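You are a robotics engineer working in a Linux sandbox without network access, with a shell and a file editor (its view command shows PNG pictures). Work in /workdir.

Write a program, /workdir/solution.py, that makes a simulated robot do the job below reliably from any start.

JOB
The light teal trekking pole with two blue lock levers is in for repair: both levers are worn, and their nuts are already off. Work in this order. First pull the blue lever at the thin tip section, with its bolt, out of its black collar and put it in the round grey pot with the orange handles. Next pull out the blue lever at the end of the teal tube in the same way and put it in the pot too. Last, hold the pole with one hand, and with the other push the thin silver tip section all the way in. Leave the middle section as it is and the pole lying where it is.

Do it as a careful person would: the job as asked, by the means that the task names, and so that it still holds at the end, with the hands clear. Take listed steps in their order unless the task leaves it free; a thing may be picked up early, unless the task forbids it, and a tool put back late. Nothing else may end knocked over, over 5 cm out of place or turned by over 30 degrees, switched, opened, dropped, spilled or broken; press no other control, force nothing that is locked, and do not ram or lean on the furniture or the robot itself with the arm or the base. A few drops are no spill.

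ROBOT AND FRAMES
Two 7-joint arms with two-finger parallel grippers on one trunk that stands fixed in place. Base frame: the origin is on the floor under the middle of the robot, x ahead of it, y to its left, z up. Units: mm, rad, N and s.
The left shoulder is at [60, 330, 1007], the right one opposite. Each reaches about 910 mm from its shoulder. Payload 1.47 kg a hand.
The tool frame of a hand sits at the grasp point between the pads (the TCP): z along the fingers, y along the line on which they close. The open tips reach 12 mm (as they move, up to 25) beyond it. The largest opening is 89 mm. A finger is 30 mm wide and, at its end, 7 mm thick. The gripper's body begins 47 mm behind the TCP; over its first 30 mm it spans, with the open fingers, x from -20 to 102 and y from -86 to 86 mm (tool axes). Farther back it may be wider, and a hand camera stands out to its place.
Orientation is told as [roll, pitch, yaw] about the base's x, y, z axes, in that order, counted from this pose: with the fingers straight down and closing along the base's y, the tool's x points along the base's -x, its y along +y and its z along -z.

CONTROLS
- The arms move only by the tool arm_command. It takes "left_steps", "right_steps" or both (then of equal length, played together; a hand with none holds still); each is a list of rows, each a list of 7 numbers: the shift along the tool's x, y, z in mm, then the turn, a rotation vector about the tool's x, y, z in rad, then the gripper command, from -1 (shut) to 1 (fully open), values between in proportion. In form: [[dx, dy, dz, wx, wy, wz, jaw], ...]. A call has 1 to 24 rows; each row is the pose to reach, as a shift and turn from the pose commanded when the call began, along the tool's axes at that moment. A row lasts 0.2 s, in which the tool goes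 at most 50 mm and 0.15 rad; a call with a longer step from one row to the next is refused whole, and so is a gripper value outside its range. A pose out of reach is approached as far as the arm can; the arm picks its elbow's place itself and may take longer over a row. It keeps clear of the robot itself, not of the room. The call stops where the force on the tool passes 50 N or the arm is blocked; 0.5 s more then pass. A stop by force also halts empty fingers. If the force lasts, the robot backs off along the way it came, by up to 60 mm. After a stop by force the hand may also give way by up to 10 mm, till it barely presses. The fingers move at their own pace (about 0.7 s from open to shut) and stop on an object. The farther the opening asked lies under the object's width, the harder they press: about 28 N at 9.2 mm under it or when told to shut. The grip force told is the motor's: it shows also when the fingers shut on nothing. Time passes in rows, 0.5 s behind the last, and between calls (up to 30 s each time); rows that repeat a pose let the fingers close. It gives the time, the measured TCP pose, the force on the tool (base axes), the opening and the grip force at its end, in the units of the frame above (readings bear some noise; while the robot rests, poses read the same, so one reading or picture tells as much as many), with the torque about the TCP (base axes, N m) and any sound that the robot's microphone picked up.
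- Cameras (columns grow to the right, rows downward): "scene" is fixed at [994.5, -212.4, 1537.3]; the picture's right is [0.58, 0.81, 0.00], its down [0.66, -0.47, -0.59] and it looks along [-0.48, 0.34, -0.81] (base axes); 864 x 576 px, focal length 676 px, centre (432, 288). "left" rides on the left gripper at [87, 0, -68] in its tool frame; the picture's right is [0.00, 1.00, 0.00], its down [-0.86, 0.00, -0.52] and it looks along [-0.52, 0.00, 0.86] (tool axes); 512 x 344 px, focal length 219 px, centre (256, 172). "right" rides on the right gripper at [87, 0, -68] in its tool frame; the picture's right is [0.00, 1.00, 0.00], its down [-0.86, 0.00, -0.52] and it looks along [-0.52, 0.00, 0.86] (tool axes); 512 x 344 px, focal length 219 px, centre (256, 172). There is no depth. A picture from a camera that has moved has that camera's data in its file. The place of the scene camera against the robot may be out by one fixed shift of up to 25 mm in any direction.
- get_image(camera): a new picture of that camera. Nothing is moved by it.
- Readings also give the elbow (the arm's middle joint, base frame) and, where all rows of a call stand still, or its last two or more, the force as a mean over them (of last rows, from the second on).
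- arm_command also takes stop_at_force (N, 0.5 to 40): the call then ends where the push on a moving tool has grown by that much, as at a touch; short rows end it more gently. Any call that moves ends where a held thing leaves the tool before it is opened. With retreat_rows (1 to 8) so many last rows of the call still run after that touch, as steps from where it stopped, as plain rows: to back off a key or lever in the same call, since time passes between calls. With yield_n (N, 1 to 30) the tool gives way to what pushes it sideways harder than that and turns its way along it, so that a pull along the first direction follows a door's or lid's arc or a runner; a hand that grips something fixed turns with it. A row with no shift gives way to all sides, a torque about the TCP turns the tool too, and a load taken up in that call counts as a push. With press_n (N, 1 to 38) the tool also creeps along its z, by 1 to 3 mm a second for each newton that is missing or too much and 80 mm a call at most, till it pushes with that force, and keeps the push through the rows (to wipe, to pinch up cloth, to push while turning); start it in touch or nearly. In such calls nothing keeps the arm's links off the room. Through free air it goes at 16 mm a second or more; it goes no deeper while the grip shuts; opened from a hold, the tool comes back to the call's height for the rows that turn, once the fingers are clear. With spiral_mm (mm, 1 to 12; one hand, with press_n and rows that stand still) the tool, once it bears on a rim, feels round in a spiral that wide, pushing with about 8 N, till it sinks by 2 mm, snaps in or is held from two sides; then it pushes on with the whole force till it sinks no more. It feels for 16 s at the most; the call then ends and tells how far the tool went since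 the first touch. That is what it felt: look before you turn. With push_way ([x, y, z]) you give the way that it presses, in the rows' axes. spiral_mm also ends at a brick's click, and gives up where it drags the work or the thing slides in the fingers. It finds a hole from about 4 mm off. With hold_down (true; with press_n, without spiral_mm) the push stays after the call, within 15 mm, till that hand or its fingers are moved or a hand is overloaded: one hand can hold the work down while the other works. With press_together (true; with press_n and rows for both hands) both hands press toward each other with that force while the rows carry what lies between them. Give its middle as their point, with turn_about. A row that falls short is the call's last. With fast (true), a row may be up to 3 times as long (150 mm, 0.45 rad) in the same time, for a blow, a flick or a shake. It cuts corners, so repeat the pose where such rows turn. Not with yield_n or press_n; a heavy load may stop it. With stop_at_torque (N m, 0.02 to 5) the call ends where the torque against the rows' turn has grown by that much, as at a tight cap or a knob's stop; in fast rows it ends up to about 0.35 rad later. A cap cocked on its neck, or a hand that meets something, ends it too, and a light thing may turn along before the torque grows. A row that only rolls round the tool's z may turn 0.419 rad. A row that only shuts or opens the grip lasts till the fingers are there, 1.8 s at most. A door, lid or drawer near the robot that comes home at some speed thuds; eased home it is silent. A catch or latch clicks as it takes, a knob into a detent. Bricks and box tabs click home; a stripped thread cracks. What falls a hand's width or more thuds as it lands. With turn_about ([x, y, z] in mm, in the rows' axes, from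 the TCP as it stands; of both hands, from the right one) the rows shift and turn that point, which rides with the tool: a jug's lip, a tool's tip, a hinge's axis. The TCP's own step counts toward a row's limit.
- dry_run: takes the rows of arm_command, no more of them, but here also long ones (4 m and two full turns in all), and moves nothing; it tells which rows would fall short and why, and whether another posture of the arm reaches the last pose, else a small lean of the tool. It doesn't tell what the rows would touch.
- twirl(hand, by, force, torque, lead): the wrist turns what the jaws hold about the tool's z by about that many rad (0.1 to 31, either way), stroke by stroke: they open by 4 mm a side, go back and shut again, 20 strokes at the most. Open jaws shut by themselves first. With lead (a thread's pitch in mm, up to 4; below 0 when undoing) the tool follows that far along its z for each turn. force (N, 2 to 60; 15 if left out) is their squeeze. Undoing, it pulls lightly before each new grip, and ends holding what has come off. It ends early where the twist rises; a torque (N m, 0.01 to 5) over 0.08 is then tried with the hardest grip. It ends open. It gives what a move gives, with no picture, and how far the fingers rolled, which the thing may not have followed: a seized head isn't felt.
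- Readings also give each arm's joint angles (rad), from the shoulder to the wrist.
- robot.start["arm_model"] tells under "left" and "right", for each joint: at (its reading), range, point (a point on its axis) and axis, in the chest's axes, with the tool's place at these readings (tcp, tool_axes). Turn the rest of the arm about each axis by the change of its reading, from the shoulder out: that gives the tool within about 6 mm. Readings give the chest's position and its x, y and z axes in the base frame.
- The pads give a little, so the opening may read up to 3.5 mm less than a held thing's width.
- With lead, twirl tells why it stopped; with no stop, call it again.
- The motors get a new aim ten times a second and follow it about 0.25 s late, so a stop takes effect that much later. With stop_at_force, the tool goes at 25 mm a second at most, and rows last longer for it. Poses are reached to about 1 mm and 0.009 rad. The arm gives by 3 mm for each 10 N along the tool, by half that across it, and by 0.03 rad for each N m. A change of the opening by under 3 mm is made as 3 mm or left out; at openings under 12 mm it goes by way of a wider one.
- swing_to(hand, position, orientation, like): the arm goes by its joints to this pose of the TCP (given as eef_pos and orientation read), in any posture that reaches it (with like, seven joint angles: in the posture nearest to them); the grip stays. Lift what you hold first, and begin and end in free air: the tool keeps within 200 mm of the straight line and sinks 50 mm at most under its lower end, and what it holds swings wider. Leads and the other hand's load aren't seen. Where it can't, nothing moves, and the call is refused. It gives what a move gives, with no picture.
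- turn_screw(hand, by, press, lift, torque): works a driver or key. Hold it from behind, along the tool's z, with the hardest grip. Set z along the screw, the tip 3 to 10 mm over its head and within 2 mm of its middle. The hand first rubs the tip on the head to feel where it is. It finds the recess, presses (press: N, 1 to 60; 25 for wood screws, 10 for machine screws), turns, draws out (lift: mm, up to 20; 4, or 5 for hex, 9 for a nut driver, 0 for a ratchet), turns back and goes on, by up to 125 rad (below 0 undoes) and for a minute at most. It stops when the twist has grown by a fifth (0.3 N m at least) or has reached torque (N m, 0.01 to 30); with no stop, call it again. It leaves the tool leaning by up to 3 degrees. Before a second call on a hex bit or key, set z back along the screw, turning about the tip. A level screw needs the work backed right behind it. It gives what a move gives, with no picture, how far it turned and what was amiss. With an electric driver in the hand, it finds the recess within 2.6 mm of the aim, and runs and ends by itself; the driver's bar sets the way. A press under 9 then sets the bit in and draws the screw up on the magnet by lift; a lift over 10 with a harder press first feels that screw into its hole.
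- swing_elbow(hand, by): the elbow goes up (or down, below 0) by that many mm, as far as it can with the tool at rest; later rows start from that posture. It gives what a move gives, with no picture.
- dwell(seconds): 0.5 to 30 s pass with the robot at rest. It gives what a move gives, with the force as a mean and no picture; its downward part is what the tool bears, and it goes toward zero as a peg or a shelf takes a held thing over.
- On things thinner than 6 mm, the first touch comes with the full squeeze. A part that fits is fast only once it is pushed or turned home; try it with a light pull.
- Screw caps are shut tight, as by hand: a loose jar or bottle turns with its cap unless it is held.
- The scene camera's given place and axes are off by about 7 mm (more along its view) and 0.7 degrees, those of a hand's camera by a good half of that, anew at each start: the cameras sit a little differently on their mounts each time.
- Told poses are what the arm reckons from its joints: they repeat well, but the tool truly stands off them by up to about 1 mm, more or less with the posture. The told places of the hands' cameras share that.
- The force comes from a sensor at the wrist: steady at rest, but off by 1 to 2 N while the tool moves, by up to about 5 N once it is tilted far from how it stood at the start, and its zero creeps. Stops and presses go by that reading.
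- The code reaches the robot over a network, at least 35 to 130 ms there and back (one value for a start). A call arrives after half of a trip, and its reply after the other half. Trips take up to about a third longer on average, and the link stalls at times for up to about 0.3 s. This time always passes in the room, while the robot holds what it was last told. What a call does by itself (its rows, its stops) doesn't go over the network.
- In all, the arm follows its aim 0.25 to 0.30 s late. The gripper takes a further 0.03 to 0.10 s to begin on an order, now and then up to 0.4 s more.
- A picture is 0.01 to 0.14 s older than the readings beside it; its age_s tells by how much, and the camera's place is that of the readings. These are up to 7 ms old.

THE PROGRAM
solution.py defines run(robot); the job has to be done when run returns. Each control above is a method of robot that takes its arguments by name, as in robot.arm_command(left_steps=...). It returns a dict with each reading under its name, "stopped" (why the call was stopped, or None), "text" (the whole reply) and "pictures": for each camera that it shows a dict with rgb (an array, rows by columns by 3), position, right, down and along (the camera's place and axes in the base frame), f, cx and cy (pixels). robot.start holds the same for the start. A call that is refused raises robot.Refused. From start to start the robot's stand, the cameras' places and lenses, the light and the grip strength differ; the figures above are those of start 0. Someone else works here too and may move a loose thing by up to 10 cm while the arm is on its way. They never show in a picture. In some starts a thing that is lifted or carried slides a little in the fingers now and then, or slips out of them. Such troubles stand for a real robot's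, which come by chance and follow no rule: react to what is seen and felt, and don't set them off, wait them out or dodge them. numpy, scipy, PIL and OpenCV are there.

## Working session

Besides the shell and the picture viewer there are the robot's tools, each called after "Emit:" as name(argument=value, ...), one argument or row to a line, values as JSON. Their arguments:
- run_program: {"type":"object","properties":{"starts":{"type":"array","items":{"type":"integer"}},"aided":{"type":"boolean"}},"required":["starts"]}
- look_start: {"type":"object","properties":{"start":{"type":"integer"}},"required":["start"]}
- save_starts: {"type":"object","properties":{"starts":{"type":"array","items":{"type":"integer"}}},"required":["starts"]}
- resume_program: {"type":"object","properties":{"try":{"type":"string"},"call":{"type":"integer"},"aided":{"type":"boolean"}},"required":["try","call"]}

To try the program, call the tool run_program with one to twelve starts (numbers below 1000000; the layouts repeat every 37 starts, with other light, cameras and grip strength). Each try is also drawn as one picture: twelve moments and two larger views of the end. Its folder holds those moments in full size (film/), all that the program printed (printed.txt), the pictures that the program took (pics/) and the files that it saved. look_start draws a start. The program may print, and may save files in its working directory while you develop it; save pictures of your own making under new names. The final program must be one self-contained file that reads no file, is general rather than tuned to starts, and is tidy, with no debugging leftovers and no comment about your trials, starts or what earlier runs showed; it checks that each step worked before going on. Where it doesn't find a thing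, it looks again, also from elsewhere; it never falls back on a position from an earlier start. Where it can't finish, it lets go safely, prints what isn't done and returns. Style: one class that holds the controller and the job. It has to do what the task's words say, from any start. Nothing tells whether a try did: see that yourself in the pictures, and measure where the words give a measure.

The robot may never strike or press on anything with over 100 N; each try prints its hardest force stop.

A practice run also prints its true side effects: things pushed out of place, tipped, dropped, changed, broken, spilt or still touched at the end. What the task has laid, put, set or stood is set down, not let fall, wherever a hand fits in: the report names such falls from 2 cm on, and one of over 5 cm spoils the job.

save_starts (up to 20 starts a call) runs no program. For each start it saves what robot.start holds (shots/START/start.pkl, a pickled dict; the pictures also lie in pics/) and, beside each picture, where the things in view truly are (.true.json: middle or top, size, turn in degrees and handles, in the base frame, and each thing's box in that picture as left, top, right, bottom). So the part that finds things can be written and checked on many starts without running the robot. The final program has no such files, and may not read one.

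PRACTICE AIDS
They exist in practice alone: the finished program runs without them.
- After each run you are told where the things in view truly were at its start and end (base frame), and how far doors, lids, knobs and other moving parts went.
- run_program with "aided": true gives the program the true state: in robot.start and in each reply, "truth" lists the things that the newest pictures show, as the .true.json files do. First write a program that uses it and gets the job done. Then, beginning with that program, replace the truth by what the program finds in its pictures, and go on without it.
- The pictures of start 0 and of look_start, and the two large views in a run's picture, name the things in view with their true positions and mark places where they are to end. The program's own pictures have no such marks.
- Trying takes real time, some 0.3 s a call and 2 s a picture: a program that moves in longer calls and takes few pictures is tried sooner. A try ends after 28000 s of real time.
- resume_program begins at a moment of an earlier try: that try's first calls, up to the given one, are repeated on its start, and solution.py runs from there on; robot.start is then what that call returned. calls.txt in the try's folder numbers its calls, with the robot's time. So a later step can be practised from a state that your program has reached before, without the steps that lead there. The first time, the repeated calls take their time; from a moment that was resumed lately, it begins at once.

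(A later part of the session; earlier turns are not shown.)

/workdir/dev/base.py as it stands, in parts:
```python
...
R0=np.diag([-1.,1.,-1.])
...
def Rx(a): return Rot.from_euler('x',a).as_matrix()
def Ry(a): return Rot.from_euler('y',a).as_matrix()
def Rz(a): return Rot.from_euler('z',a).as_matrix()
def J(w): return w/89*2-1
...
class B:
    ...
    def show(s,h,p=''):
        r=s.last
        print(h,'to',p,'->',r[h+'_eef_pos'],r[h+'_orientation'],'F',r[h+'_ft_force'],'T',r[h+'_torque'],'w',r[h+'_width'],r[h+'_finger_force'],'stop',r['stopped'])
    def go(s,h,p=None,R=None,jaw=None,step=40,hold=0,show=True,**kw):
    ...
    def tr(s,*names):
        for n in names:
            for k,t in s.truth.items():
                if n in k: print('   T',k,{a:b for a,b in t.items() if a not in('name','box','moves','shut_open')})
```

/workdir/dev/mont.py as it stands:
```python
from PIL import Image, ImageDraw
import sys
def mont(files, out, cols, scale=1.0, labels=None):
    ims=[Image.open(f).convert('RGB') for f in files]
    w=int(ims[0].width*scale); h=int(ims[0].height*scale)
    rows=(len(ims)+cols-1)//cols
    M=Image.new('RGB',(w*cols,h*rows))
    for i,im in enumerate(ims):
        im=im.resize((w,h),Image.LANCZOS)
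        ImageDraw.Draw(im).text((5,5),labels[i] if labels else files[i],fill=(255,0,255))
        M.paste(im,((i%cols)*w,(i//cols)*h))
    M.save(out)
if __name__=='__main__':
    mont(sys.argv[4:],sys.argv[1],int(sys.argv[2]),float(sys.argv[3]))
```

View /workdir/runs/005_start2/film.png

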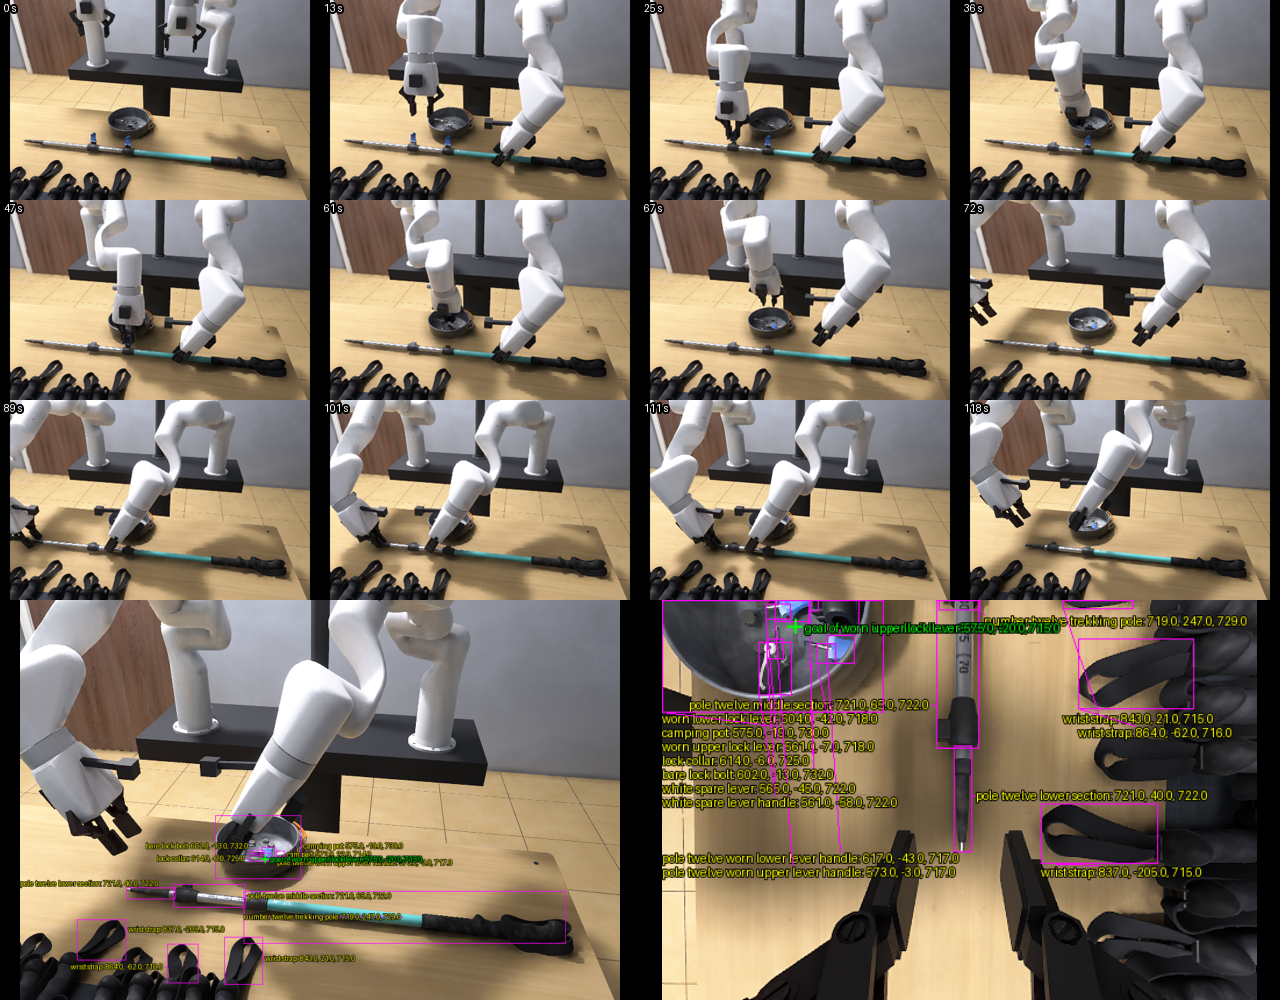

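```bash
cd /workdir; P=runs/005_start2/pics; python3 dev/mont.py dev/m1.png 3 1.15 $P/002_left.png $P/007_left.png $P/005_right.png $P/014_right.png $P/017_right.png $P/027_right.png $P/029_right.png $P/037_right.png $P/062_right.png $P/070_right.png $P/072_left.png $P/103_right.png
```

```text
(no output)
```

View /workdir/dev/m1.png

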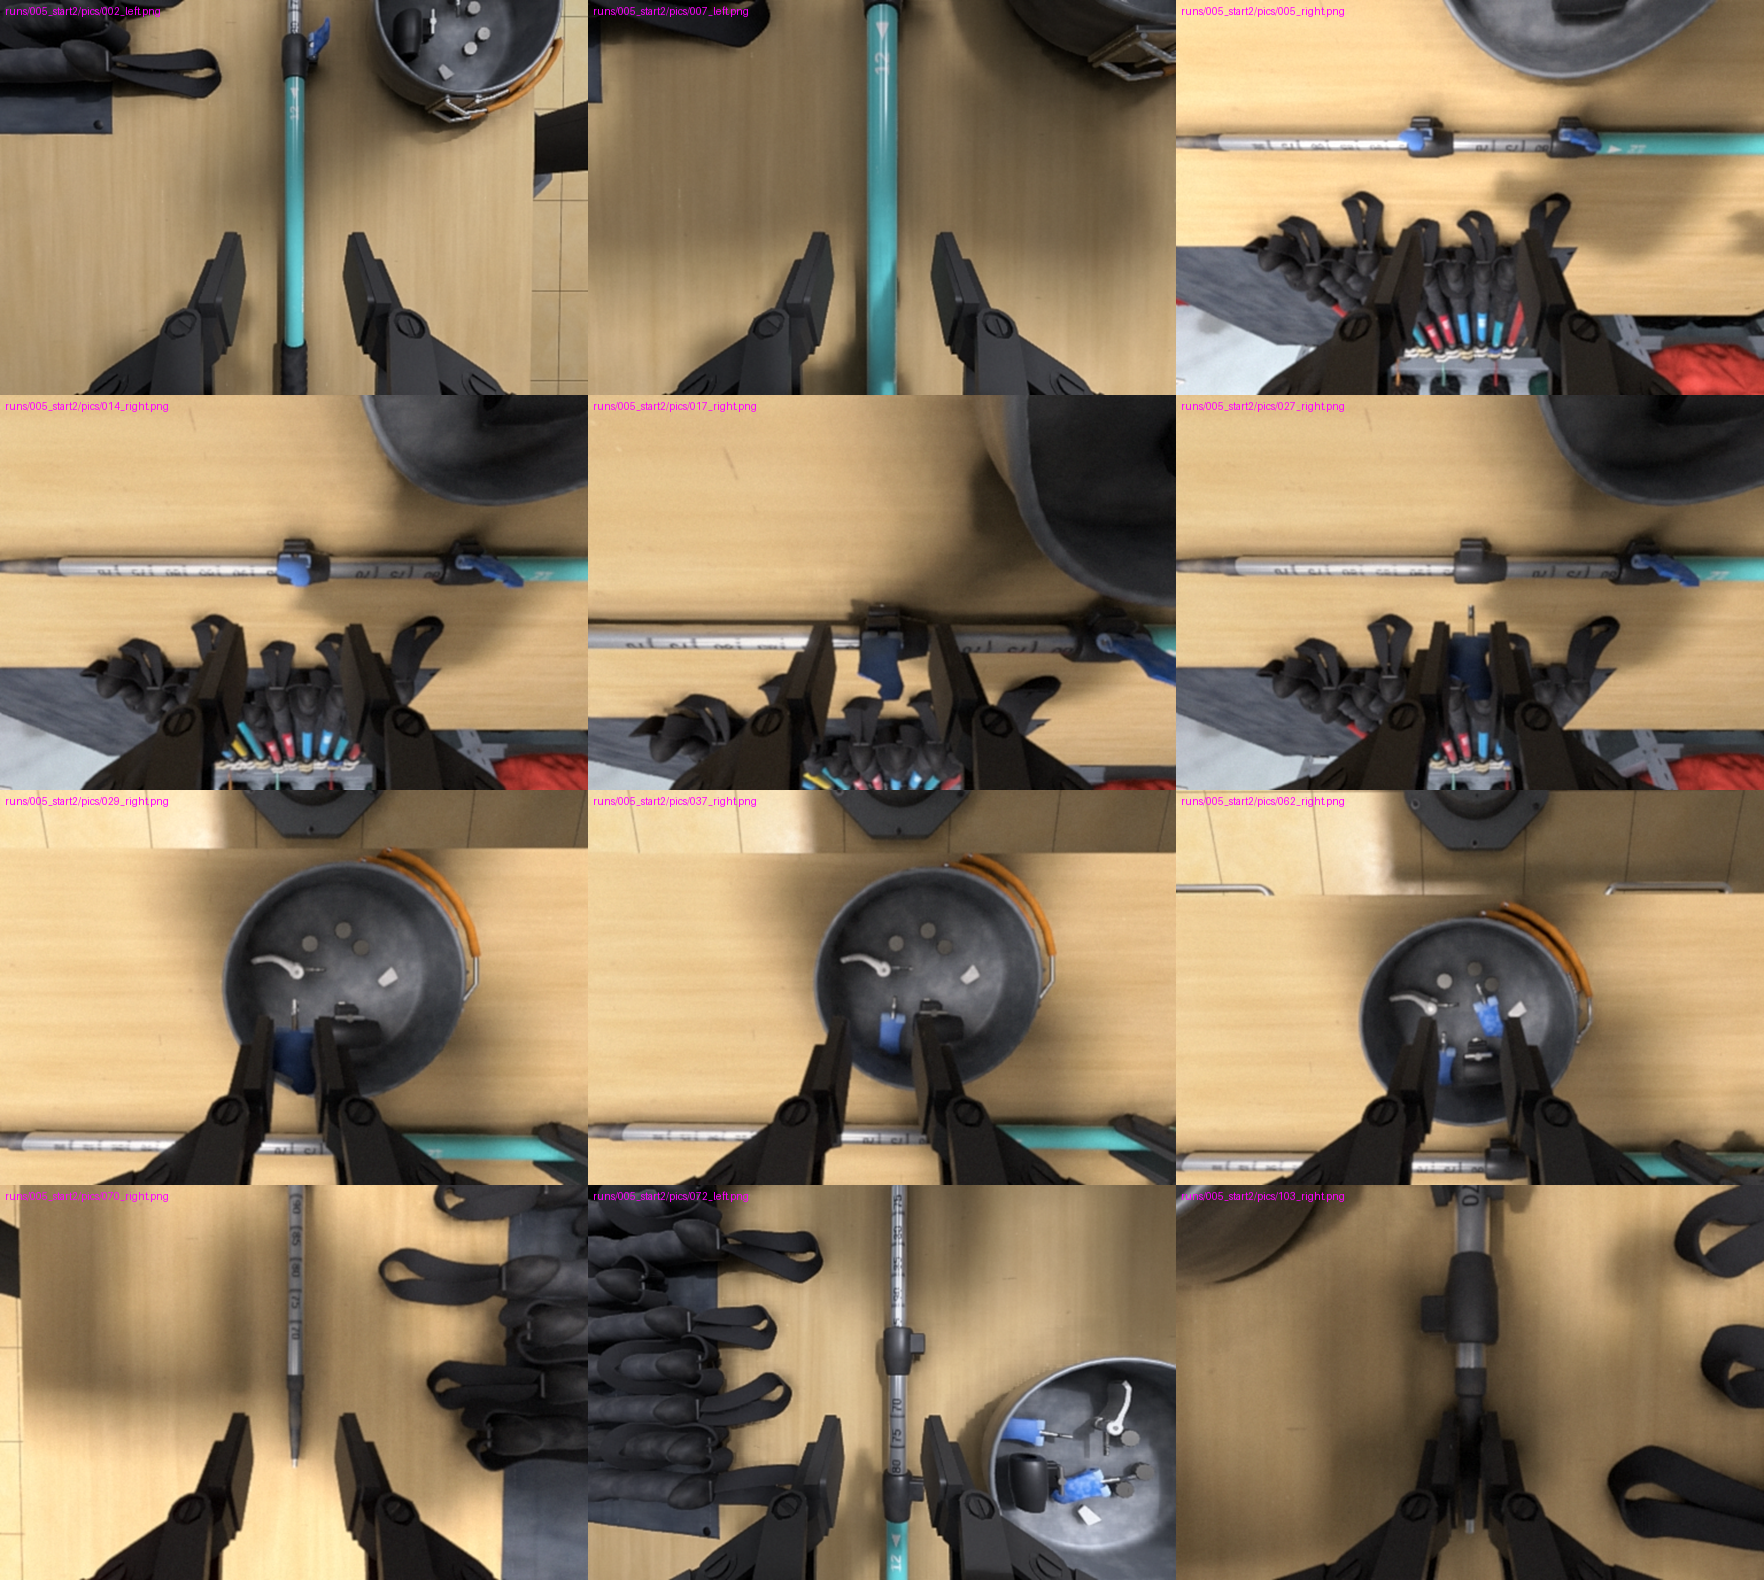

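```bash
cd /workdir; cat dev/base.py > solution.py; cat >> solution.py <<'E'
D=np.radians
def run(robot):
    import sys
    out=sys.stdout; sys.stdout=open('log.txt','w')
    b=B(robot); T=b.truth; data=[]
    def pic(c,tag):
        p=b.pic(c); data.append(dict(tag=tag,cam=c,pic=p,truth=json.loads(json.dumps(T)),read={k:v for k,v in b.last.items() if k not in('pictures','truth')}))
        pickle.dump(data,open('data.pkl','wb'))
        print('PIC',tag,b.last['time_s'],T['camping pot']['centre'],T['number twelve trekking pole']['centre'],T['number twelve trekking pole']['yaw'])
    def lev(w):
        k='pole twelve worn %s lever handle'%w
        if k in T: return np.array(T[k]['pivot'])
        return np.array(T['pole twelve worn %s lever handle'%('lower' if w=='upper' else 'upper')]['pivot'])+[0,121 if w=='upper' else -121,0]
    b.go('left',[490,170,1000],Ry(-D(12))@R0,hold=1); b.go('right',[490,-170,1000],Ry(-D(12))@R0,hold=1)
    pic('left','survey'); pic('right','survey'); pic('scene','survey')
    RL=Rx(-D(30))@Rz(np.pi/2)@R0
    UL=lev('upper')
    hold=np.array([UL[0]+17,UL[1]+175,740])
    b.go('left',hold+[0,0,110],RL,hold=2); pic('left','cal89')
    b.go('left',jaw=J(50),hold=3); pic('left','cal50')
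    RR=Ry(-D(15))@R0
    b.go('right',lev('lower')+[-110,-140,110],Ry(D(5))@R0,hold=2); pic('right','cal89')
    b.go('right',jaw=J(50),hold=3); pic('right','cal50')
    UL=lev('upper')
    hold=np.array([UL[0]+17,UL[1]+175,740])
    b.go('left',hold+[0,0,30],hold=2); pic('left','tube')
    r=b.go('left',hold-[0,0,15],stop_at_force=3,step=2)
    z=r['left_eef_pos'][2]
    b.go('left',[hold[0],hold[1],z+2.5],hold=1)
    b.go('left',jaw=-1,hold=3)
    for w,off in(('lower',[12,-36]),('upper',[-8,-5])):
        L=lev(w)
        b.go('right',L+[-10,0,80],RR,jaw=J(45),hold=2); pic('right','hover_'+w)
        L=lev(w)
        b.go('right',L+[-10,0,27],step=15,hold=2); pic('right','at_'+w)
        b.go('right',jaw=-1,hold=3)
        b.go('right',L+[-10,0,57],step=3)
        b.go('right',L+[-10,0,80],hold=1); pic('right','out_'+w)
        P=np.array(T['camping pot']['centre']); P[2]=0
        RP=Ry(D(25))@R0
        b.go('right',P+[85,0,820],RP,hold=2); pic('right','pot_'+w)
        P=np.array(T['camping pot']['centre']); P[2]=0
        b.go('right',P+[*off,810],hold=1)
        b.go('right',P+[*off,775],hold=1)
        b.go('right',P+[*off,735],stop_at_force=2,step=2)
        b.go('right',jaw=J(28),hold=3)
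        b.go('right',P+[*off,820],hold=1)
        b.go('right',P+[85,0,820],hold=1); pic('right','done_'+w); b.tr(w+' lock')
    b.go('left',jaw=J(50),hold=3)
    b.go('left',hold+[0,0,80])
    pic('left','released')
    tip=np.array(T['pole twelve lower section']['handles'][0])
    RT=Rx(D(30))@Rz(-np.pi/2)@R0
    b.go('right',tip+[0,-10,100],RT,jaw=J(40),hold=2); pic('right','tip')
    mid=np.array([tip[0],tip[1]+277,0])
    RM=Ry(-D(8))@RL
    b.go('left',mid+[-4,0,820],RM,jaw=J(40),hold=2); pic('left','mid')
    tip=np.array(T['pole twelve lower section']['handles'][0]);mid=np.array([tip[0],tip[1]+277,0])
    b.go('left',mid+[-3,0,765],hold=2); pic('left','mid_low')
    r=b.go('left',mid+[-3,0,725],stop_at_force=3,step=2)
    b.go('left',mid+[-3,0,r['left_eef_pos'][2]+2.5],hold=1)
    b.go('left',jaw=-1,hold=3)
    g=tip+[0,-12,0]; g[2]=0
    b.go('right',g+[0,0,765],hold=2); pic('right','tip_low')
    r=b.go('right',g+[0,0,725],stop_at_force=3,step=2)
    g[2]=r['right_eef_pos'][2]+3
    b.go('right',g,hold=1)
    b.go('right',jaw=-1,hold=3)
    for y in (10,140,150,153,156,159,162):
        r=b.go('right',g+[0,y,0],step=8,hold=2); b.show('left')
        if r['right_ft_force'][1]<-14: break
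    pic('right','pushed')
    b.go('right',jaw=J(40),hold=3); b.go('left',jaw=J(40),hold=3)
    b.go('right',b.cmd['right'][0]+[0,0,80]); b.go('left',b.cmd['left'][0]+[0,80,130])
    pic('right','end')
    sys.stdout.close(); sys.stdout=out
E
```

```text
(no output)
```

Emit:
run_program(
  starts=[1,3,4,5,7,8],
  aided=true,
)

```text
start 1: the program ran to its end; ended at 109 s after 82 calls; force stops 0; side effects: none; picture: runs/006_start1/film.png
truly, at the start (base frame, mm): pole twelve middle section middle [670.0, 15.0, 722.0], slid to 80.0 (shut 0.0, open 340.0); camping pot middle [525.0, -68.0, 730.0], turned -90.0 degrees; number twelve trekking pole middle [667.0, 198.0, 729.0], turned -90.0 degrees; pole twelve lower section middle [670.0, -160.0, 721.0], slid to 150.0 (shut 0.0, open 330.0); white spare lever handle middle [511.0, -108.0, 722.0], turned to 110.0 degrees (shut 0.0, open 110.0); white spare lever middle [515.0, -95.0, 722.0], turned -79.0 degrees; pole twelve lower thumb nut middle [495.0, -90.0, 714.0], turned -90.0 degrees; pole twelve worn lower lever handle middle [649.0, -163.0, 741.0], turned to 110.0 degrees (shut 0.0, open 110.0); bare lock bolt middle [547.0, -62.0, 732.0], turned -90.0 degrees; pole twelve upper thumb nut middle [485.0, -65.0, 714.0], turned -90.0 degrees; spare thumb nut middle [498.0, -51.0, 714.0], turned -68.0 degrees; lock collar middle [559.0, -56.0, 725.0], turned -90.0 degrees; inner pot handle middle [468.0, -21.0, 732.0], turned to 0.0 degrees (shut 0.0, open 115.0); outer pot handle middle [478.0, -3.0, 732.0], turned to 0.0 degrees (shut 0.0, open 115.0); wrist strap middle [670.0, 415.0, 724.0]; cam pad middle [522.0, -28.0, 714.0], turned -48.0 degrees
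truly, at the end (base frame, mm): pole twelve middle section middle [669.0, 15.0, 722.0], slid to 80.1 (shut 0.0, open 340.0); worn lower lock lever middle [547.0, -95.0, 718.0], turned -99.0 degrees; camping pot middle [525.0, -68.0, 730.0], turned -90.0 degrees; number twelve trekking pole middle [666.0, 198.0, 729.0], turned -90.0 degrees; worn upper lock lever middle [511.0, -73.0, 717.0], turned -87.0 degrees; pole twelve lower section middle [669.0, -9.0, 722.0], slid to 0.0 (shut 0.0, open 330.0); wrist strap middle [787.0, -254.0, 715.0]; lock collar middle [559.0, -56.0, 725.0], turned -89.0 degrees; bare lock bolt middle [547.0, -62.0, 732.0], turned -89.0 degrees; wrist strap middle [826.0, -186.0, 716.0]; pole twelve worn lower lever handle middle [560.0, -97.0, 717.0], turned to 110.0 degrees (shut 0.0, open 110.0); wrist strap middle [793.0, -29.0, 715.0]; wrist strap middle [814.0, -112.0, 716.0]; cam pad middle [522.0, -28.0, 714.0], turned -48.0 degrees; pole twelve worn upper lever handle middle [523.0, -74.0, 723.0], turned to 110.0 degrees (shut 0.0, open 110.0); wrist strap middle [824.0, -345.0, 716.0]
truly, parts that move: pole twelve middle section slides from 0 (shut) to 340 (open) mm: 80 at the start, 79.5 to 80.1 on the way, 80.1 at the end; pole twelve lower section slides from 0 (shut) to 330 (open) mm: 150 at the start, -0 to 150 on the way, 0 at the end; white spare lever handle turns from 0 (shut) to 110 (open) degrees: 110 at the start, 109.5 to 110 on the way, 109.5 at the end; pole twelve worn lower lever handle turns from 0 (shut) to 110 (open) degrees: 110 at the start, 109.9 to 110 on the way, 110 at the end; inner pot handle turns from 0 (shut) to 115 (open) degrees: 0 at the start, 0 to 0 on the way, 0 at the end; outer pot handle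 turns from 0 (shut) to 115 (open) degrees: 0 at the start, 0 to 0 on the way, 0 at the end; pole twelve worn upper lever handle turns from 0 (shut) to 110 (open) degrees: 110 at the start, 110 to 110 on the way, 110 at the end; tool drawer slides from 0 (shut) to 300 (open) mm: 0 at the start, 0 to 0 on the way, 0 at the end

start 3: the program ran to its end; ended at 105 s after 82 calls; force stops 0; side effects: none; picture: runs/006_start3/film.png
truly, at the start (base frame, mm): pole twelve middle section middle [620.0, 65.0, 722.0], slid to 80.0 (shut 0.0, open 340.0); camping pot middle [475.0, -19.0, 730.0], turned -90.0 degrees; number twelve trekking pole middle [617.0, 247.0, 729.0], turned -90.0 degrees; pole twelve lower section middle [620.0, -110.0, 721.0], slid to 150.0 (shut 0.0, open 330.0); white spare lever handle middle [461.0, -58.0, 722.0], turned to 110.0 degrees (shut 0.0, open 110.0); bare lock bolt middle [497.0, -12.0, 732.0], turned -90.0 degrees; pole twelve worn lower lever handle middle [599.0, -114.0, 741.0], turned to 110.0 degrees (shut 0.0, open 110.0); pole twelve lower thumb nut middle [445.0, -40.0, 714.0], turned -90.0 degrees; outer pot handle middle [428.0, 47.0, 732.0], turned to 0.0 degrees (shut 0.0, open 115.0); pole twelve upper thumb nut middle [435.0, -15.0, 714.0], turned -90.0 degrees; lock collar middle [509.0, -6.0, 725.0], turned -90.0 degrees; inner pot handle middle [418.0, 29.0, 732.0], turned to 0.0 degrees (shut 0.0, open 115.0); spare thumb nut middle [448.0, -1.0, 714.0], turned -68.0 degrees; cam pad middle [472.0, 22.0, 714.0], turned -48.0 degrees; pole twelve worn upper lever handle middle [599.0, 7.0, 742.0], turned to 110.0 degrees (shut 0.0, open 110.0); wrist strap middle [737.0, -205.0,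 715.0]
truly, at the end (base frame, mm): pole twelve middle section middle [620.0, 65.0, 722.0], slid to 79.2 (shut 0.0, open 340.0); worn lower lock lever middle [480.0, -52.0, 718.0], turned -62.0 degrees; camping pot middle [475.0, -19.0, 730.0], turned -90.0 degrees; number twelve trekking pole middle [618.0, 247.0, 729.0], turned -90.0 degrees; worn upper lock lever middle [461.0, -24.0, 717.0], turned -86.0 degrees; pole twelve lower section middle [621.0, 41.0, 722.0], slid to 0.0 (shut 0.0, open 330.0); wrist strap middle [737.0, -205.0, 715.0]; lock collar middle [509.0, -6.0, 725.0], turned -90.0 degrees; bare lock bolt middle [497.0, -12.0, 732.0], turned -90.0 degrees; wrist strap middle [776.0, -136.0, 716.0]; wrist strap middle [743.0, 21.0, 715.0]; pole twelve worn lower lever handle middle [492.0, -46.0, 717.0], turned to 110.0 degrees (shut 0.0, open 110.0); wrist strap middle [764.0, -62.0, 716.0]; cam pad middle [472.0, 22.0, 714.0], turned -48.0 degrees; pole twelve worn upper lever handle middle [473.0, -24.0, 723.0], turned to 110.0 degrees (shut 0.0, open 110.0); wrist strap middle [774.0, -295.0, 716.0]
truly, parts that move: pole twelve middle section slides from 0 (shut) to 340 (open) mm: 80 at the start, 79 to 80 on the way, 79.2 at the end; pole twelve lower section slides from 0 (shut) to 330 (open) mm: 150 at the start, -0 to 150 on the way, 0 at the end; white spare lever handle turns from 0 (shut) to 110 (open) degrees: 110 at the start, 109.7 to 110 on the way, 109.7 at the end; pole twelve worn lower lever handle turns from 0 (shut) to 110 (open) degrees: 110 at the start, 109.9 to 110 on the way, 110 at the end; outer pot handle turns from 0 (shut) to 115 (open) degrees: 0 at the start, 0 to 0 on the way, 0 at the end; inner pot handle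 turns from 0 (shut) to 115 (open) degrees: 0 at the start, 0 to 0 on the way, 0 at the end; pole twelve worn upper lever handle turns from 0 (shut) to 110 (open) degrees: 110 at the start, 110 to 110 on the way, 110 at the end; spares drawer slides from 0 (shut) to 300 (open) mm: 0 at the start, 0 to 0 on the way, 0 at the end

start 4: the program ran to its end; ended at 109 s after 82 calls; force stops 0; side effects: none; picture: runs/006_start4/film.png
truly, at the start (base frame, mm): pole twelve middle section middle [670.0, 65.0, 722.0], slid to 80.0 (shut 0.0, open 340.0); camping pot middle [525.0, -19.0, 730.0], turned -90.0 degrees; number twelve trekking pole middle [667.0, 247.0, 729.0], turned -90.0 degrees; pole twelve lower section middle [670.0, -110.0, 721.0], slid to 150.0 (shut 0.0, open 330.0); outer pot handle middle [478.0, 47.0, 732.0], turned to 0.0 degrees (shut 0.0, open 115.0); inner pot handle middle [468.0, 29.0, 732.0], turned to 0.0 degrees (shut 0.0, open 115.0); cam pad middle [522.0, 22.0, 714.0], turned -48.0 degrees; bare lock bolt middle [547.0, -12.0, 732.0], turned -90.0 degrees; lock collar middle [559.0, -6.0, 725.0], turned -90.0 degrees; pole twelve worn upper lever handle middle [649.0, 7.0, 742.0], turned to 110.0 degrees (shut 0.0, open 110.0); white spare lever handle middle [511.0, -58.0, 722.0], turned to 110.0 degrees (shut 0.0, open 110.0); spare thumb nut middle [498.0, -1.0, 714.0], turned -68.0 degrees; pole twelve lower thumb nut middle [495.0, -40.0, 714.0], turned -90.0 degrees; pole twelve upper thumb nut middle [485.0, -15.0, 714.0], turned -90.0 degrees; pole twelve worn lower lever handle middle [649.0, -114.0, 741.0], turned to 110.0 degrees (shut 0.0, open 110.0); tool drawer middle [562.0, 212.0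, 593.0], slid to 0.0 (shut 0.0, open 300.0)
truly, at the end (base frame, mm): pole twelve middle section middle [670.0, 64.0, 722.0], slid to 80.4 (shut 0.0, open 340.0); worn lower lock lever middle [549.0, -51.0, 717.0], turned -94.0 degrees; camping pot middle [525.0, -19.0, 730.0], turned -90.0 degrees; number twelve trekking pole middle [669.0, 247.0, 729.0], turned -90.0 degrees; worn upper lock lever middle [525.0, -24.0, 718.0], turned -106.0 degrees; pole twelve lower section middle [671.0, 39.0, 722.0], slid to 0.0 (shut 0.0, open 330.0); wrist strap middle [787.0, -205.0, 715.0]; lock collar middle [559.0, -6.0, 725.0], turned -90.0 degrees; bare lock bolt middle [547.0, -12.0, 732.0], turned -90.0 degrees; pole twelve worn lower lever handle middle [563.0, -53.0, 717.0], turned to 110.0 degrees (shut 0.0, open 110.0); wrist strap middle [826.0, -136.0, 716.0]; wrist strap middle [793.0, 21.0, 715.0]; wrist strap middle [814.0, -62.0, 716.0]; pole twelve worn upper lever handle middle [538.0, -28.0, 717.0], turned to 110.0 degrees (shut 0.0, open 110.0); cam pad middle [522.0, 22.0, 714.0], turned -48.0 degrees; white spare lever handle middle [511.0, -58.0, 722.0], turned to 110.0 degrees (shut 0.0, open 110.0)
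truly, parts that move: pole twelve middle section slides from 0 (shut) to 340 (open) mm: 80 at the start, 79.4 to 80.4 on the way, 80.4 at the end; pole twelve lower section slides from 0 (shut) to 330 (open) mm: 150 at the start, -0 to 150 on the way, 0 at the end; outer pot handle turns from 0 (shut) to 115 (open) degrees: 0 at the start, 0 to 0 on the way, 0 at the end; inner pot handle turns from 0 (shut) to 115 (open) degrees: 0 at the start, 0 to 0 on the way, 0 at the end; pole twelve worn upper lever handle turns from 0 (shut) to 110 (open) degrees: 110 at the start, 109.9 to 110 on the way, 110 at the end; white spare lever handle turns from 0 (shut) to 110 (open) degrees: 110 at the start, 110 to 110 on the way, 110 at the end; pole twelve worn lower lever handle turns from 0 (shut) to 110 (open) degrees: 110 at the start, 109.9 to 110 on the way, 110 at the end; tool drawer slides from 0 (shut) to 300 (open) mm: 0 at the start, 0 to 0 on the way, 0 at the end

start 5: the program ran to its end; ended at 105 s after 82 calls; force stops 0; side effects: none; picture: runs/006_start5/film.png
truly, at the start (base frame, mm): pole twelve middle section middle [670.0, 115.0, 722.0], slid to 80.0 (shut 0.0, open 340.0); camping pot middle [525.0, 31.0, 730.0], turned -90.0 degrees; number twelve trekking pole middle [667.0, 297.0, 729.0], turned -90.0 degrees; pole twelve lower section middle [670.0, -60.0, 721.0], slid to 150.0 (shut 0.0, open 330.0); pole twelve worn lower lever handle middle [649.0, -64.0, 741.0], turned to 110.0 degrees (shut 0.0, open 110.0); outer pot handle middle [478.0, 97.0, 732.0], turned to 0.0 degrees (shut 0.0, open 115.0); inner pot handle middle [468.0, 79.0, 732.0], turned to 0.0 degrees (shut 0.0, open 115.0); cam pad middle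 [522.0, 72.0, 714.0], turned -48.0 degrees; wrist strap middle [787.0, -155.0, 715.0]; white spare lever handle middle [511.0, -8.0, 722.0], turned to 110.0 degrees (shut 0.0, open 110.0); bare lock bolt middle [547.0, 38.0, 732.0], turned -90.0 degrees; spare thumb nut middle [498.0, 49.0, 714.0], turned -68.0 degrees; wrist strap middle [824.0, -245.0, 716.0]; lock collar middle [559.0, 44.0, 725.0], turned -90.0 degrees; pole twelve upper thumb nut middle [485.0, 35.0, 714.0], turned -90.0 degrees; pole twelve lower thumb nut middle [495.0, 10.0, 714.0], turned -90.0 degrees
truly, at the end (base frame, mm): pole twelve middle section middle [672.0, 115.0, 722.0], slid to 80.2 (shut 0.0, open 340.0); worn lower lock lever middle [555.0, 12.0, 718.0], turned -90.0 degrees; camping pot middle [525.0, 31.0, 730.0], turned -90.0 degrees; number twelve trekking pole middle [670.0, 298.0, 729.0], turned -90.0 degrees; worn upper lock lever middle [524.0, 25.0, 721.0], turned -22.0 degrees; pole twelve lower section middle [672.0, 90.0, 722.0], slid to 0.0 (shut 0.0, open 330.0); wrist strap middle [787.0, -155.0, 715.0]; lock collar middle [559.0, 44.0, 725.0], turned -90.0 degrees; bare lock bolt middle [546.0, 38.0, 732.0], turned -90.0 degrees; wrist strap middle [826.0, -86.0, 716.0]; pole twelve worn lower lever handle middle [568.0, 11.0, 717.0], turned to 110.0 degrees (shut 0.0, open 110.0); wrist strap middle [793.0, 71.0, 715.0]; wrist strap middle [814.0, -12.0, 716.0]; pole twelve worn upper lever handle middle [536.0, 22.0, 725.0], turned to 110.0 degrees (shut 0.0, open 110.0); cam pad middle [522.0, 72.0, 714.0], turned -48.0 degrees; white spare lever handle middle [511.0, -8.0, 722.0], turned to 110.0 degrees (shut 0.0, open 110.0)
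truly, parts that move: pole twelve middle section slides from 0 (shut) to 340 (open) mm: 80 at the start, 79.3 to 80.2 on the way, 80.2 at the end; pole twelve lower section slides from 0 (shut) to 330 (open) mm: 150 at the start, -0 to 150 on the way, 0 at the end; pole twelve worn lower lever handle turns from 0 (shut) to 110 (open) degrees: 110 at the start, 109.9 to 110 on the way, 110 at the end; outer pot handle turns from 0 (shut) to 115 (open) degrees: 0 at the start, 0 to 0 on the way, 0 at the end; inner pot handle turns from 0 (shut) to 115 (open) degrees: 0 at the start, 0 to 0 on the way, 0 at the end; white spare lever handle turns from 0 (shut) to 110 (open) degrees: 110 at the start, 110 to 110 on the way, 110 at the end; pole twelve worn upper lever handle turns from 0 (shut) to 110 (open) degrees: 110 at the start, 109.9 to 110 on the way, 110 at the end; spares drawer slides from 0 (shut) to 300 (open) mm: 0 at the start, 0 to 0 on the way, 0 at the end

start 7: the program ran to its end; ended at 110 s after 82 calls; force stops 0; side effects: none; picture: runs/006_start7/film.png
truly, at the start (base frame, mm): pole twelve middle section middle [720.0, 65.0, 722.0], slid to 80.0 (shut 0.0, open 340.0); camping pot middle [575.0, -19.0, 730.0], turned -90.0 degrees; number twelve trekking pole middle [717.0, 247.0, 729.0], turned -90.0 degrees; pole twelve lower section middle [720.0, -110.0, 721.0], slid to 150.0 (shut 0.0, open 330.0); white spare lever handle middle [561.0, -58.0, 722.0], turned to 110.0 degrees (shut 0.0, open 110.0); white spare lever middle [565.0, -45.0, 722.0], turned -79.0 degrees; pole twelve lower thumb nut middle [545.0, -40.0, 714.0], turned -90.0 degrees; pole twelve upper thumb nut middle [535.0, -15.0, 714.0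], turned -90.0 degrees; inner pot handle middle [518.0, 29.0, 732.0], turned to 0.0 degrees (shut 0.0, open 115.0); outer pot handle middle [528.0, 47.0, 732.0], turned to 0.0 degrees (shut 0.0, open 115.0); bare lock bolt middle [597.0, -12.0, 732.0], turned -90.0 degrees; spare thumb nut middle [548.0, -1.0, 714.0], turned -68.0 degrees; lock collar middle [609.0, -6.0, 725.0], turned -90.0 degrees; cam pad middle [572.0, 22.0, 714.0], turned -48.0 degrees; pole twelve worn lower lever handle middle [699.0, -114.0, 741.0], turned to 110.0 degrees (shut 0.0, open 110.0); pole twelve worn upper lever handle middle [699.0, 7.0, 742.0], turned to 110.0 degrees (shut 0.0, open 110.0)
truly, at the end (base frame, mm): pole twelve middle section middle [719.0, 65.0, 722.0], slid to 79.7 (shut 0.0, open 340.0); worn lower lock lever middle [603.0, -44.0, 718.0], turned -84.0 degrees; camping pot middle [575.0, -19.0, 730.0], turned -90.0 degrees; number twelve trekking pole middle [717.0, 247.0, 729.0], turned -90.0 degrees; worn upper lock lever middle [576.0, -27.0, 719.0], turned 75.0 degrees; pole twelve lower section middle [720.0, 40.0, 722.0], slid to 0.0 (shut 0.0, open 330.0); wrist strap middle [837.0, -205.0, 715.0]; lock collar middle [609.0, -5.0, 725.0], turned -90.0 degrees; bare lock bolt middle [597.0, -11.0, 732.0], turned -90.0 degrees; wrist strap middle [876.0, -136.0, 716.0]; pole twelve worn lower lever handle middle [616.0, -43.0, 717.0], turned to 110.0 degrees (shut 0.0, open 110.0); wrist strap middle [843.0, 21.0, 715.0]; wrist strap middle [864.0, -62.0, 716.0]; pole twelve worn upper lever handle middle [589.0, -29.0, 720.0], turned to 110.0 degrees (shut 0.0, open 110.0); cam pad middle [572.0, 22.0, 714.0], turned -48.0 degrees; white spare lever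 handle middle [561.0, -58.0, 722.0], turned to 110.0 degrees (shut 0.0, open 110.0)
truly, parts that move: pole twelve middle section slides from 0 (shut) to 340 (open) mm: 80 at the start, 79.5 to 80 on the way, 79.7 at the end; pole twelve lower section slides from 0 (shut) to 330 (open) mm: 150 at the start, -0 to 150 on the way, 0 at the end; white spare lever handle turns from 0 (shut) to 110 (open) degrees: 110 at the start, 110 to 110 on the way, 110 at the end; inner pot handle turns from 0 (shut) to 115 (open) degrees: 0 at the start, 0 to 0 on the way, 0 at the end; outer pot handle turns from 0 (shut) to 115 (open) degrees: 0 at the start, 0 to 0 on the way, 0 at the end; pole twelve worn lower lever handle turns from 0 (shut) to 110 (open) degrees: 110 at the start, 109.7 to 110 on the way, 110 at the end; pole twelve worn upper lever handle turns from 0 (shut) to 110 (open) degrees: 110 at the start, 109.9 to 110 on the way, 110 at the end; tool drawer slides from 0 (shut) to 300 (open) mm: 0 at the start, 0 to 0 on the way, 0 at the end

start 8: the program ran to its end; ended at 105 s after 82 calls; force stops 0; side effects: none; picture: runs/006_start8/film.png
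truly, at the start (base frame, mm): pole twelve middle section middle [620.0, 65.0, 722.0], slid to 80.0 (shut 0.0, open 340.0); camping pot middle [475.0, -19.0, 730.0], turned -90.0 degrees; number twelve trekking pole middle [617.0, 247.0, 729.0], turned -90.0 degrees; pole twelve lower section middle [620.0, -110.0, 721.0], slid to 150.0 (shut 0.0, open 330.0); outer pot handle middle [428.0, 47.0, 732.0], turned to 0.0 degrees (shut 0.0, open 115.0); inner pot handle middle [418.0, 29.0, 732.0], turned to 0.0 degrees (shut 0.0, open 115.0); cam pad middle [472.0, 22.0, 714.0], turned -48.0 degrees; bare lock bolt middle [497.0, -12.0, 732.0], turned -90.0 degrees; spare thumb nut middle [448.0, -1.0, 714.0], turned -68.0 degrees; lock collar middle [509.0, -6.0, 725.0], turned -90.0 degrees; pole twelve upper thumb nut middle [435.0, -15.0, 714.0], turned -90.0 degrees; pole twelve worn upper lever handle middle [599.0, 7.0, 742.0], turned to 110.0 degrees (shut 0.0, open 110.0); pole twelve lower thumb nut middle [445.0, -40.0, 714.0], turned -90.0 degrees; white spare lever handle middle [461.0, -58.0, 722.0], turned to 110.0 degrees (shut 0.0, open 110.0); pole twelve worn lower lever handle middle [599.0, -114.0, 741.0], turned to 110.0 degrees (shut 0.0, open 110.0); tool drawer middle [512.0, 212.0, 593.0], slid to 0.0 (shut 0.0, open 300.0)
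truly, at the end (base frame, mm): pole twelve middle section middle [620.0, 65.0, 722.0], slid to 80.0 (shut 0.0, open 340.0); worn lower lock lever middle [494.0, -53.0, 718.0], turned -89.0 degrees; camping pot middle [475.0, -19.0, 730.0], turned -90.0 degrees; number twelve trekking pole middle [617.0, 248.0, 729.0], turned -90.0 degrees; pole twelve lower section middle [620.0, 40.0, 722.0], slid to 0.0 (shut 0.0, open 330.0); wrist strap middle [737.0, -205.0, 715.0]; lock collar middle [509.0, -5.0, 725.0], turned -90.0 degrees; bare lock bolt middle [497.0, -12.0, 732.0], turned -90.0 degrees; wrist strap middle [776.0, -136.0, 716.0]; pole twelve worn lower lever handle middle [508.0, -53.0, 717.0], turned to 110.0 degrees (shut 0.0, open 110.0); wrist strap middle [743.0, 21.0, 715.0]; wrist strap middle [764.0, -62.0, 716.0]; cam pad middle [472.0, 22.0, 714.0], turned -48.0 degrees; pole twelve worn upper lever handle middle [469.0, -21.0, 726.0], turned to 110.0 degrees (shut 0.0, open 110.0); white spare lever handle middle [457.0, -59.0, 722.0], turned to 110.0 degrees (shut 0.0, open 110.0); white spare lever middle [460.0, -45.0, 722.0], turned -20.0 degrees
truly, parts that move: pole twelve middle section slides from 0 (shut) to 340 (open) mm: 80 at the start, 79.6 to 80 on the way, 80 at the end; pole twelve lower section slides from 0 (shut) to 330 (open) mm: 150 at the start, -0 to 150 on the way, 0 at the end; outer pot handle turns from 0 (shut) to 115 (open) degrees: 0 at the start, 0 to 0 on the way, 0 at the end; inner pot handle turns from 0 (shut) to 115 (open) degrees: 0 at the start, 0 to 0 on the way, 0 at the end; pole twelve worn upper lever handle turns from 0 (shut) to 110 (open) degrees: 110 at the start, 110 to 110 on the way, 110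 at the end; white spare lever handle turns from 0 (shut) to 110 (open) degrees: 110 at the start, 110 to 110 on the way, 110 at the end; pole twelve worn lower lever handle turns from 0 (shut) to 110 (open) degrees: 110 at the start, 110 to 110 on the way, 110 at the end; tool drawer slides from 0 (shut) to 300 (open) mm: 0 at the start, 0 to 0 on the way, 0 at the end
```

```bash
cd /workdir; for s in 1 3 4 5 7 8; do echo "start $s"; grep -E 'heard' runs/006_start$s/log.txt | tr '\n' ' '; echo; grep -B12 'PIC pushed' runs/006_start$s/log.txt | grep '^right' | sed -E 's/right to \[ *([0-9.]+) +(-?[0-9.]+).*-> \[[0-9.]+, (-?[0-9.]+).* F \[[-0-9.]+, ([-0-9.]+).* w ([0-9.]+) ([0-9.]+).*/(\2 \3 F\4 w\5)/' | tr '\n' ' '; echo; done
cat > dev/load.py <<'E'
import pickle,glob,numpy as np,cv2
def load(pat='runs/006_start*'):
    return {d.split('start')[-1]:pickle.load(open(d+'/data.pkl','rb')) for d in sorted(glob.glob(pat))}
def get(D,tag,cam=None):
    return [e for e in D if e['tag']==tag and (cam is None or e['cam']==cam)][0]
def save(ims,cols,out='dev/m1.png',scale=1):
    h=max(i.shape[0] for i in ims); w=max(i.shape[1] for i in ims)
    rows=(len(ims)+cols-1)//cols
    M=np.zeros((rows*h,cols*w,3),np.uint8)
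    for k,i in enumerate(ims):
        if i.ndim==2: i=np.dstack([i]*3)
        M[k//cols*h:k//cols*h+i.shape[0],k%cols*w:k%cols*w+i.shape[1]]=i
    if scale!=1: M=cv2.resize(M,None,fx=scale,fy=scale,interpolation=cv2.INTER_CUBIC)
    cv2.imwrite(out,M[...,::-1])
E
python3 - <<'E'
import sys; sys.path.insert(0,'dev')
from load import *
A=load()
ims=[]
for t in ('pot_lower','done_upper'):
  for s,D in A.items(): ims.append(get(D,t)['pic']['rgb'][0:240,140:380])
for s,D in A.items(): ims.append(cv2.resize(get(D,'cal89','right')['pic']['rgb'][190:270,130:210],(240,240),interpolation=cv2.INTER_NEAREST))
for s,D in A.items(): ims.append(cv2.resize(get(D,'at_upper','right')['pic']['rgb'][165:285,196:316],(240,240),interpolation=cv2.INTER_NEAREST))
save(ims,6)
E
```

```text
start 1
   # heard: pop    # heard: pop 
(-231. -233.2 F-3.2 w10.9) (-228. -230.2 F-3.3 w10.9) (-225. -228.8 F-4.8 w10.9) (-222. -227.7 F-6.7 w10.9) (-219. -226.6 F-8.0 w10.9) 
start 3
   # heard: pop    # heard: pop 
(-181. -182.8 F-3.4 w10.9) (-178. -179.1 F-3.5 w10.9) (-175. -178.0 F-5.1 w10.9) (-172. -176.8 F-6.8 w10.9) (-169. -175.2 F-8.4 w10.9) 
start 4
   # heard: pop    # heard: pop 
(-182. -185.3 F-3.6 w10.8) (-179. -182.3 F-3.3 w10.8) (-176. -180.0 F-4.7 w10.8) (-173. -178.8 F-6.1 w10.8) (-170. -177.5 F-7.9 w10.8) 
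start 5
   # heard: pop    # heard: pop 
(-131. -132.6 F-4.3 w10.8) (-128. -129.3 F-4.0 w10.8) (-125. -128.3 F-5.7 w10.8) (-122. -126.9 F-7.7 w10.8) (-119. -125.7 F-9.4 w10.8) 
start 7
   # heard: pop    # heard: pop 
(-182. -185.3 F-2.6 w10.9) (-179. -182.0 F-2.5 w10.9) (-176. -180.6 F-4.5 w10.9) (-173. -179.6 F-6.0 w10.9) (-170. -178.0 F-7.2 w10.9) 
start 8
   # heard: pop    # heard: pop 
(-182. -183.7 F-2.6 w10.8) (-179. -180.7 F-2.7 w10.8) (-176. -179.9 F-5.3 w10.8) (-173. -178.4 F-6.8 w10.8) (-170. -176.7 F-9.0 w10.8) 
```

View /workdir/dev/m1.png

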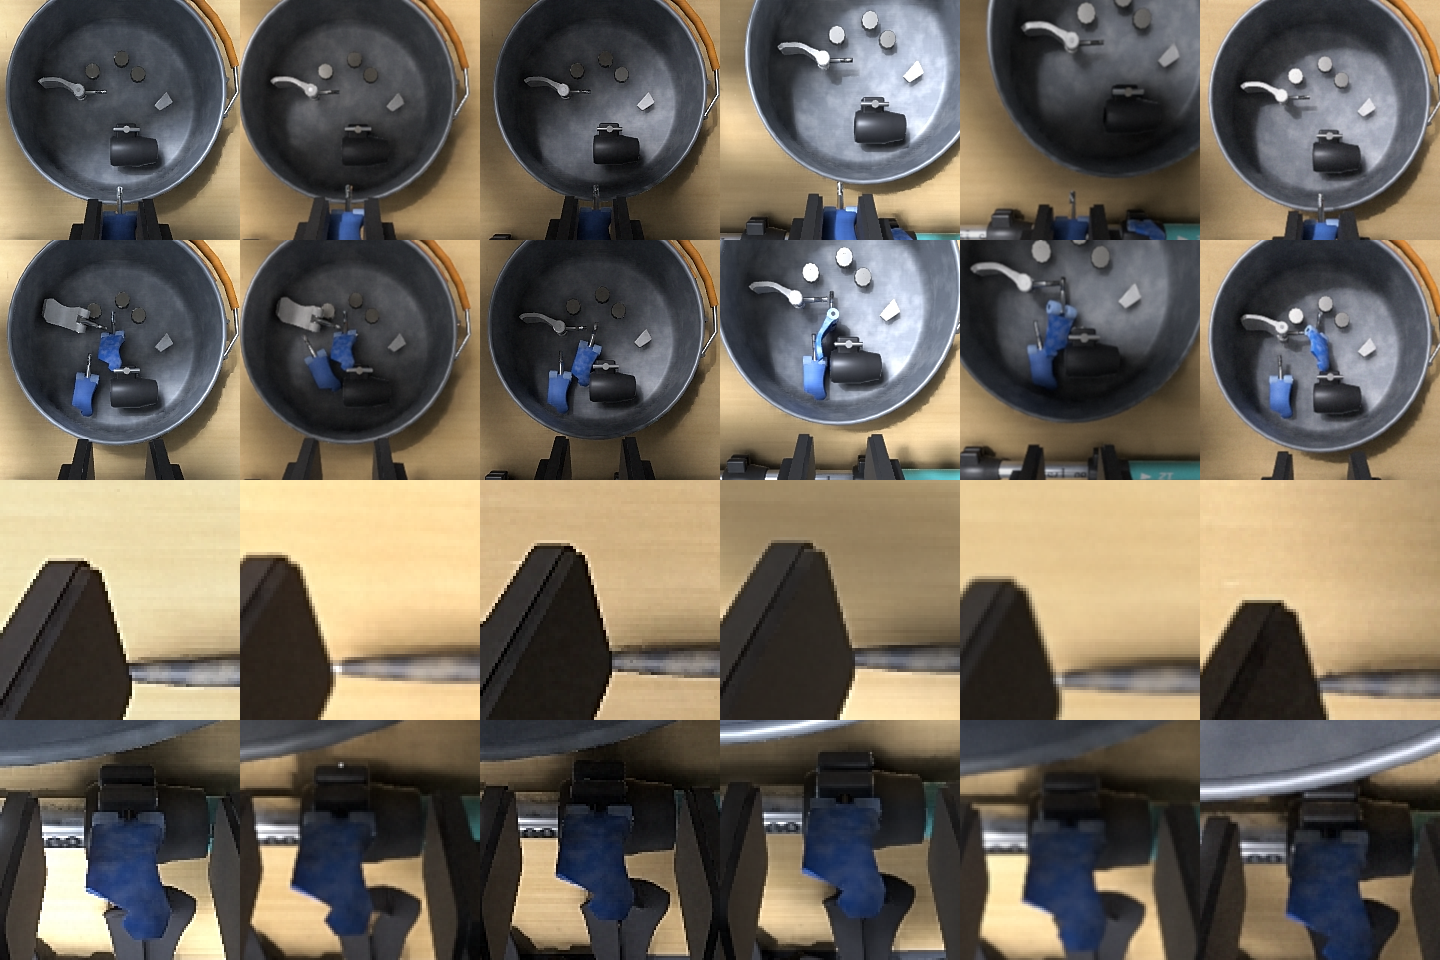

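```bash
cd /workdir
python3 - <<'E'
import sys,pickle,json; sys.path.insert(0,'dev')
from load import *
np.set_printoptions(precision=2,suppress=True,linewidth=200)
def proj(p,X):
    d=np.array(X,float)-p['position']; z=d@p['along']
    return p['cx']+p['f']*d@p['right']/z,p['cy']+p['f']*d@p['down']/z
def chroma(rgb):
    L=np.log(cv2.GaussianBlur(rgb.astype(np.float32),(0,0),0.7)+10); return L[...,0]-L[...,1],L[...,2]-L[...,1]
rows={'teal':[],'blue':[],'wood':[],'pot':[]}
for s in range(37):
    d=pickle.load(open(f'shots/{s}/start.pkl','rb'))
    T={t['name']:t for t in json.load(open(f'shots/{s}/pics/000_scene.true.json'))['things']}
    P=np.array(T['camping pot']['centre'])
    for c,p in d['pictures'].items():
        a,b=chroma(p['rgb'])
        def win(X,r):
            u,v=proj(p,X); u=int(u);v=int(v); return a[max(v-r,0):v+r+1,max(u-r,0):u+r+1].ravel(),b[max(v-r,0):v+r+1,max(u-r,0):u+r+1].ravel()
        x,y=win(P+[145,150,-8],12); 
        if len(x): i=np.argsort(x)[:25]; rows['teal'].append((np.median(x[i]),np.median(y[i])))
        x,y=win(P+[124,-94,20],14)
        if len(x): i=np.argsort(x-y)[:12]; rows['blue'].append((np.median(x[i]),np.median(y[i])))
        x,y=win(P+[40,-170,-22],6)
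        if len(x): rows['wood'].append((np.median(x),np.median(y)))
        x,y=win(P+[0,0,20],10); rows['pot'].append((np.median(x),np.median(y)))
for k,v in rows.items(): print(k,np.percentile(v,[0,5,25,50,75,95,100],axis=0).T)
E
```

```text
teal [[-0.72 -0.68 -0.63 -0.6  -0.55 -0.47  0.14]
 [-0.27 -0.04 -0.    0.02  0.04  0.08  0.1 ]]
blue [[-0.44 -0.41 -0.36 -0.32 -0.29 -0.22 -0.01]
 [ 0.23  0.38  0.42  0.46  0.5   0.55  0.57]]
wood [[ 0.06  0.1   0.13  0.15  0.17  0.22  0.28]
 [-0.37 -0.35 -0.3  -0.28 -0.25 -0.21 -0.19]]
pot [[-0.12 -0.07 -0.05 -0.02 -0.01  0.04  0.09]
 [-0.04  0.01  0.05  0.07  0.09  0.13  0.15]]
```

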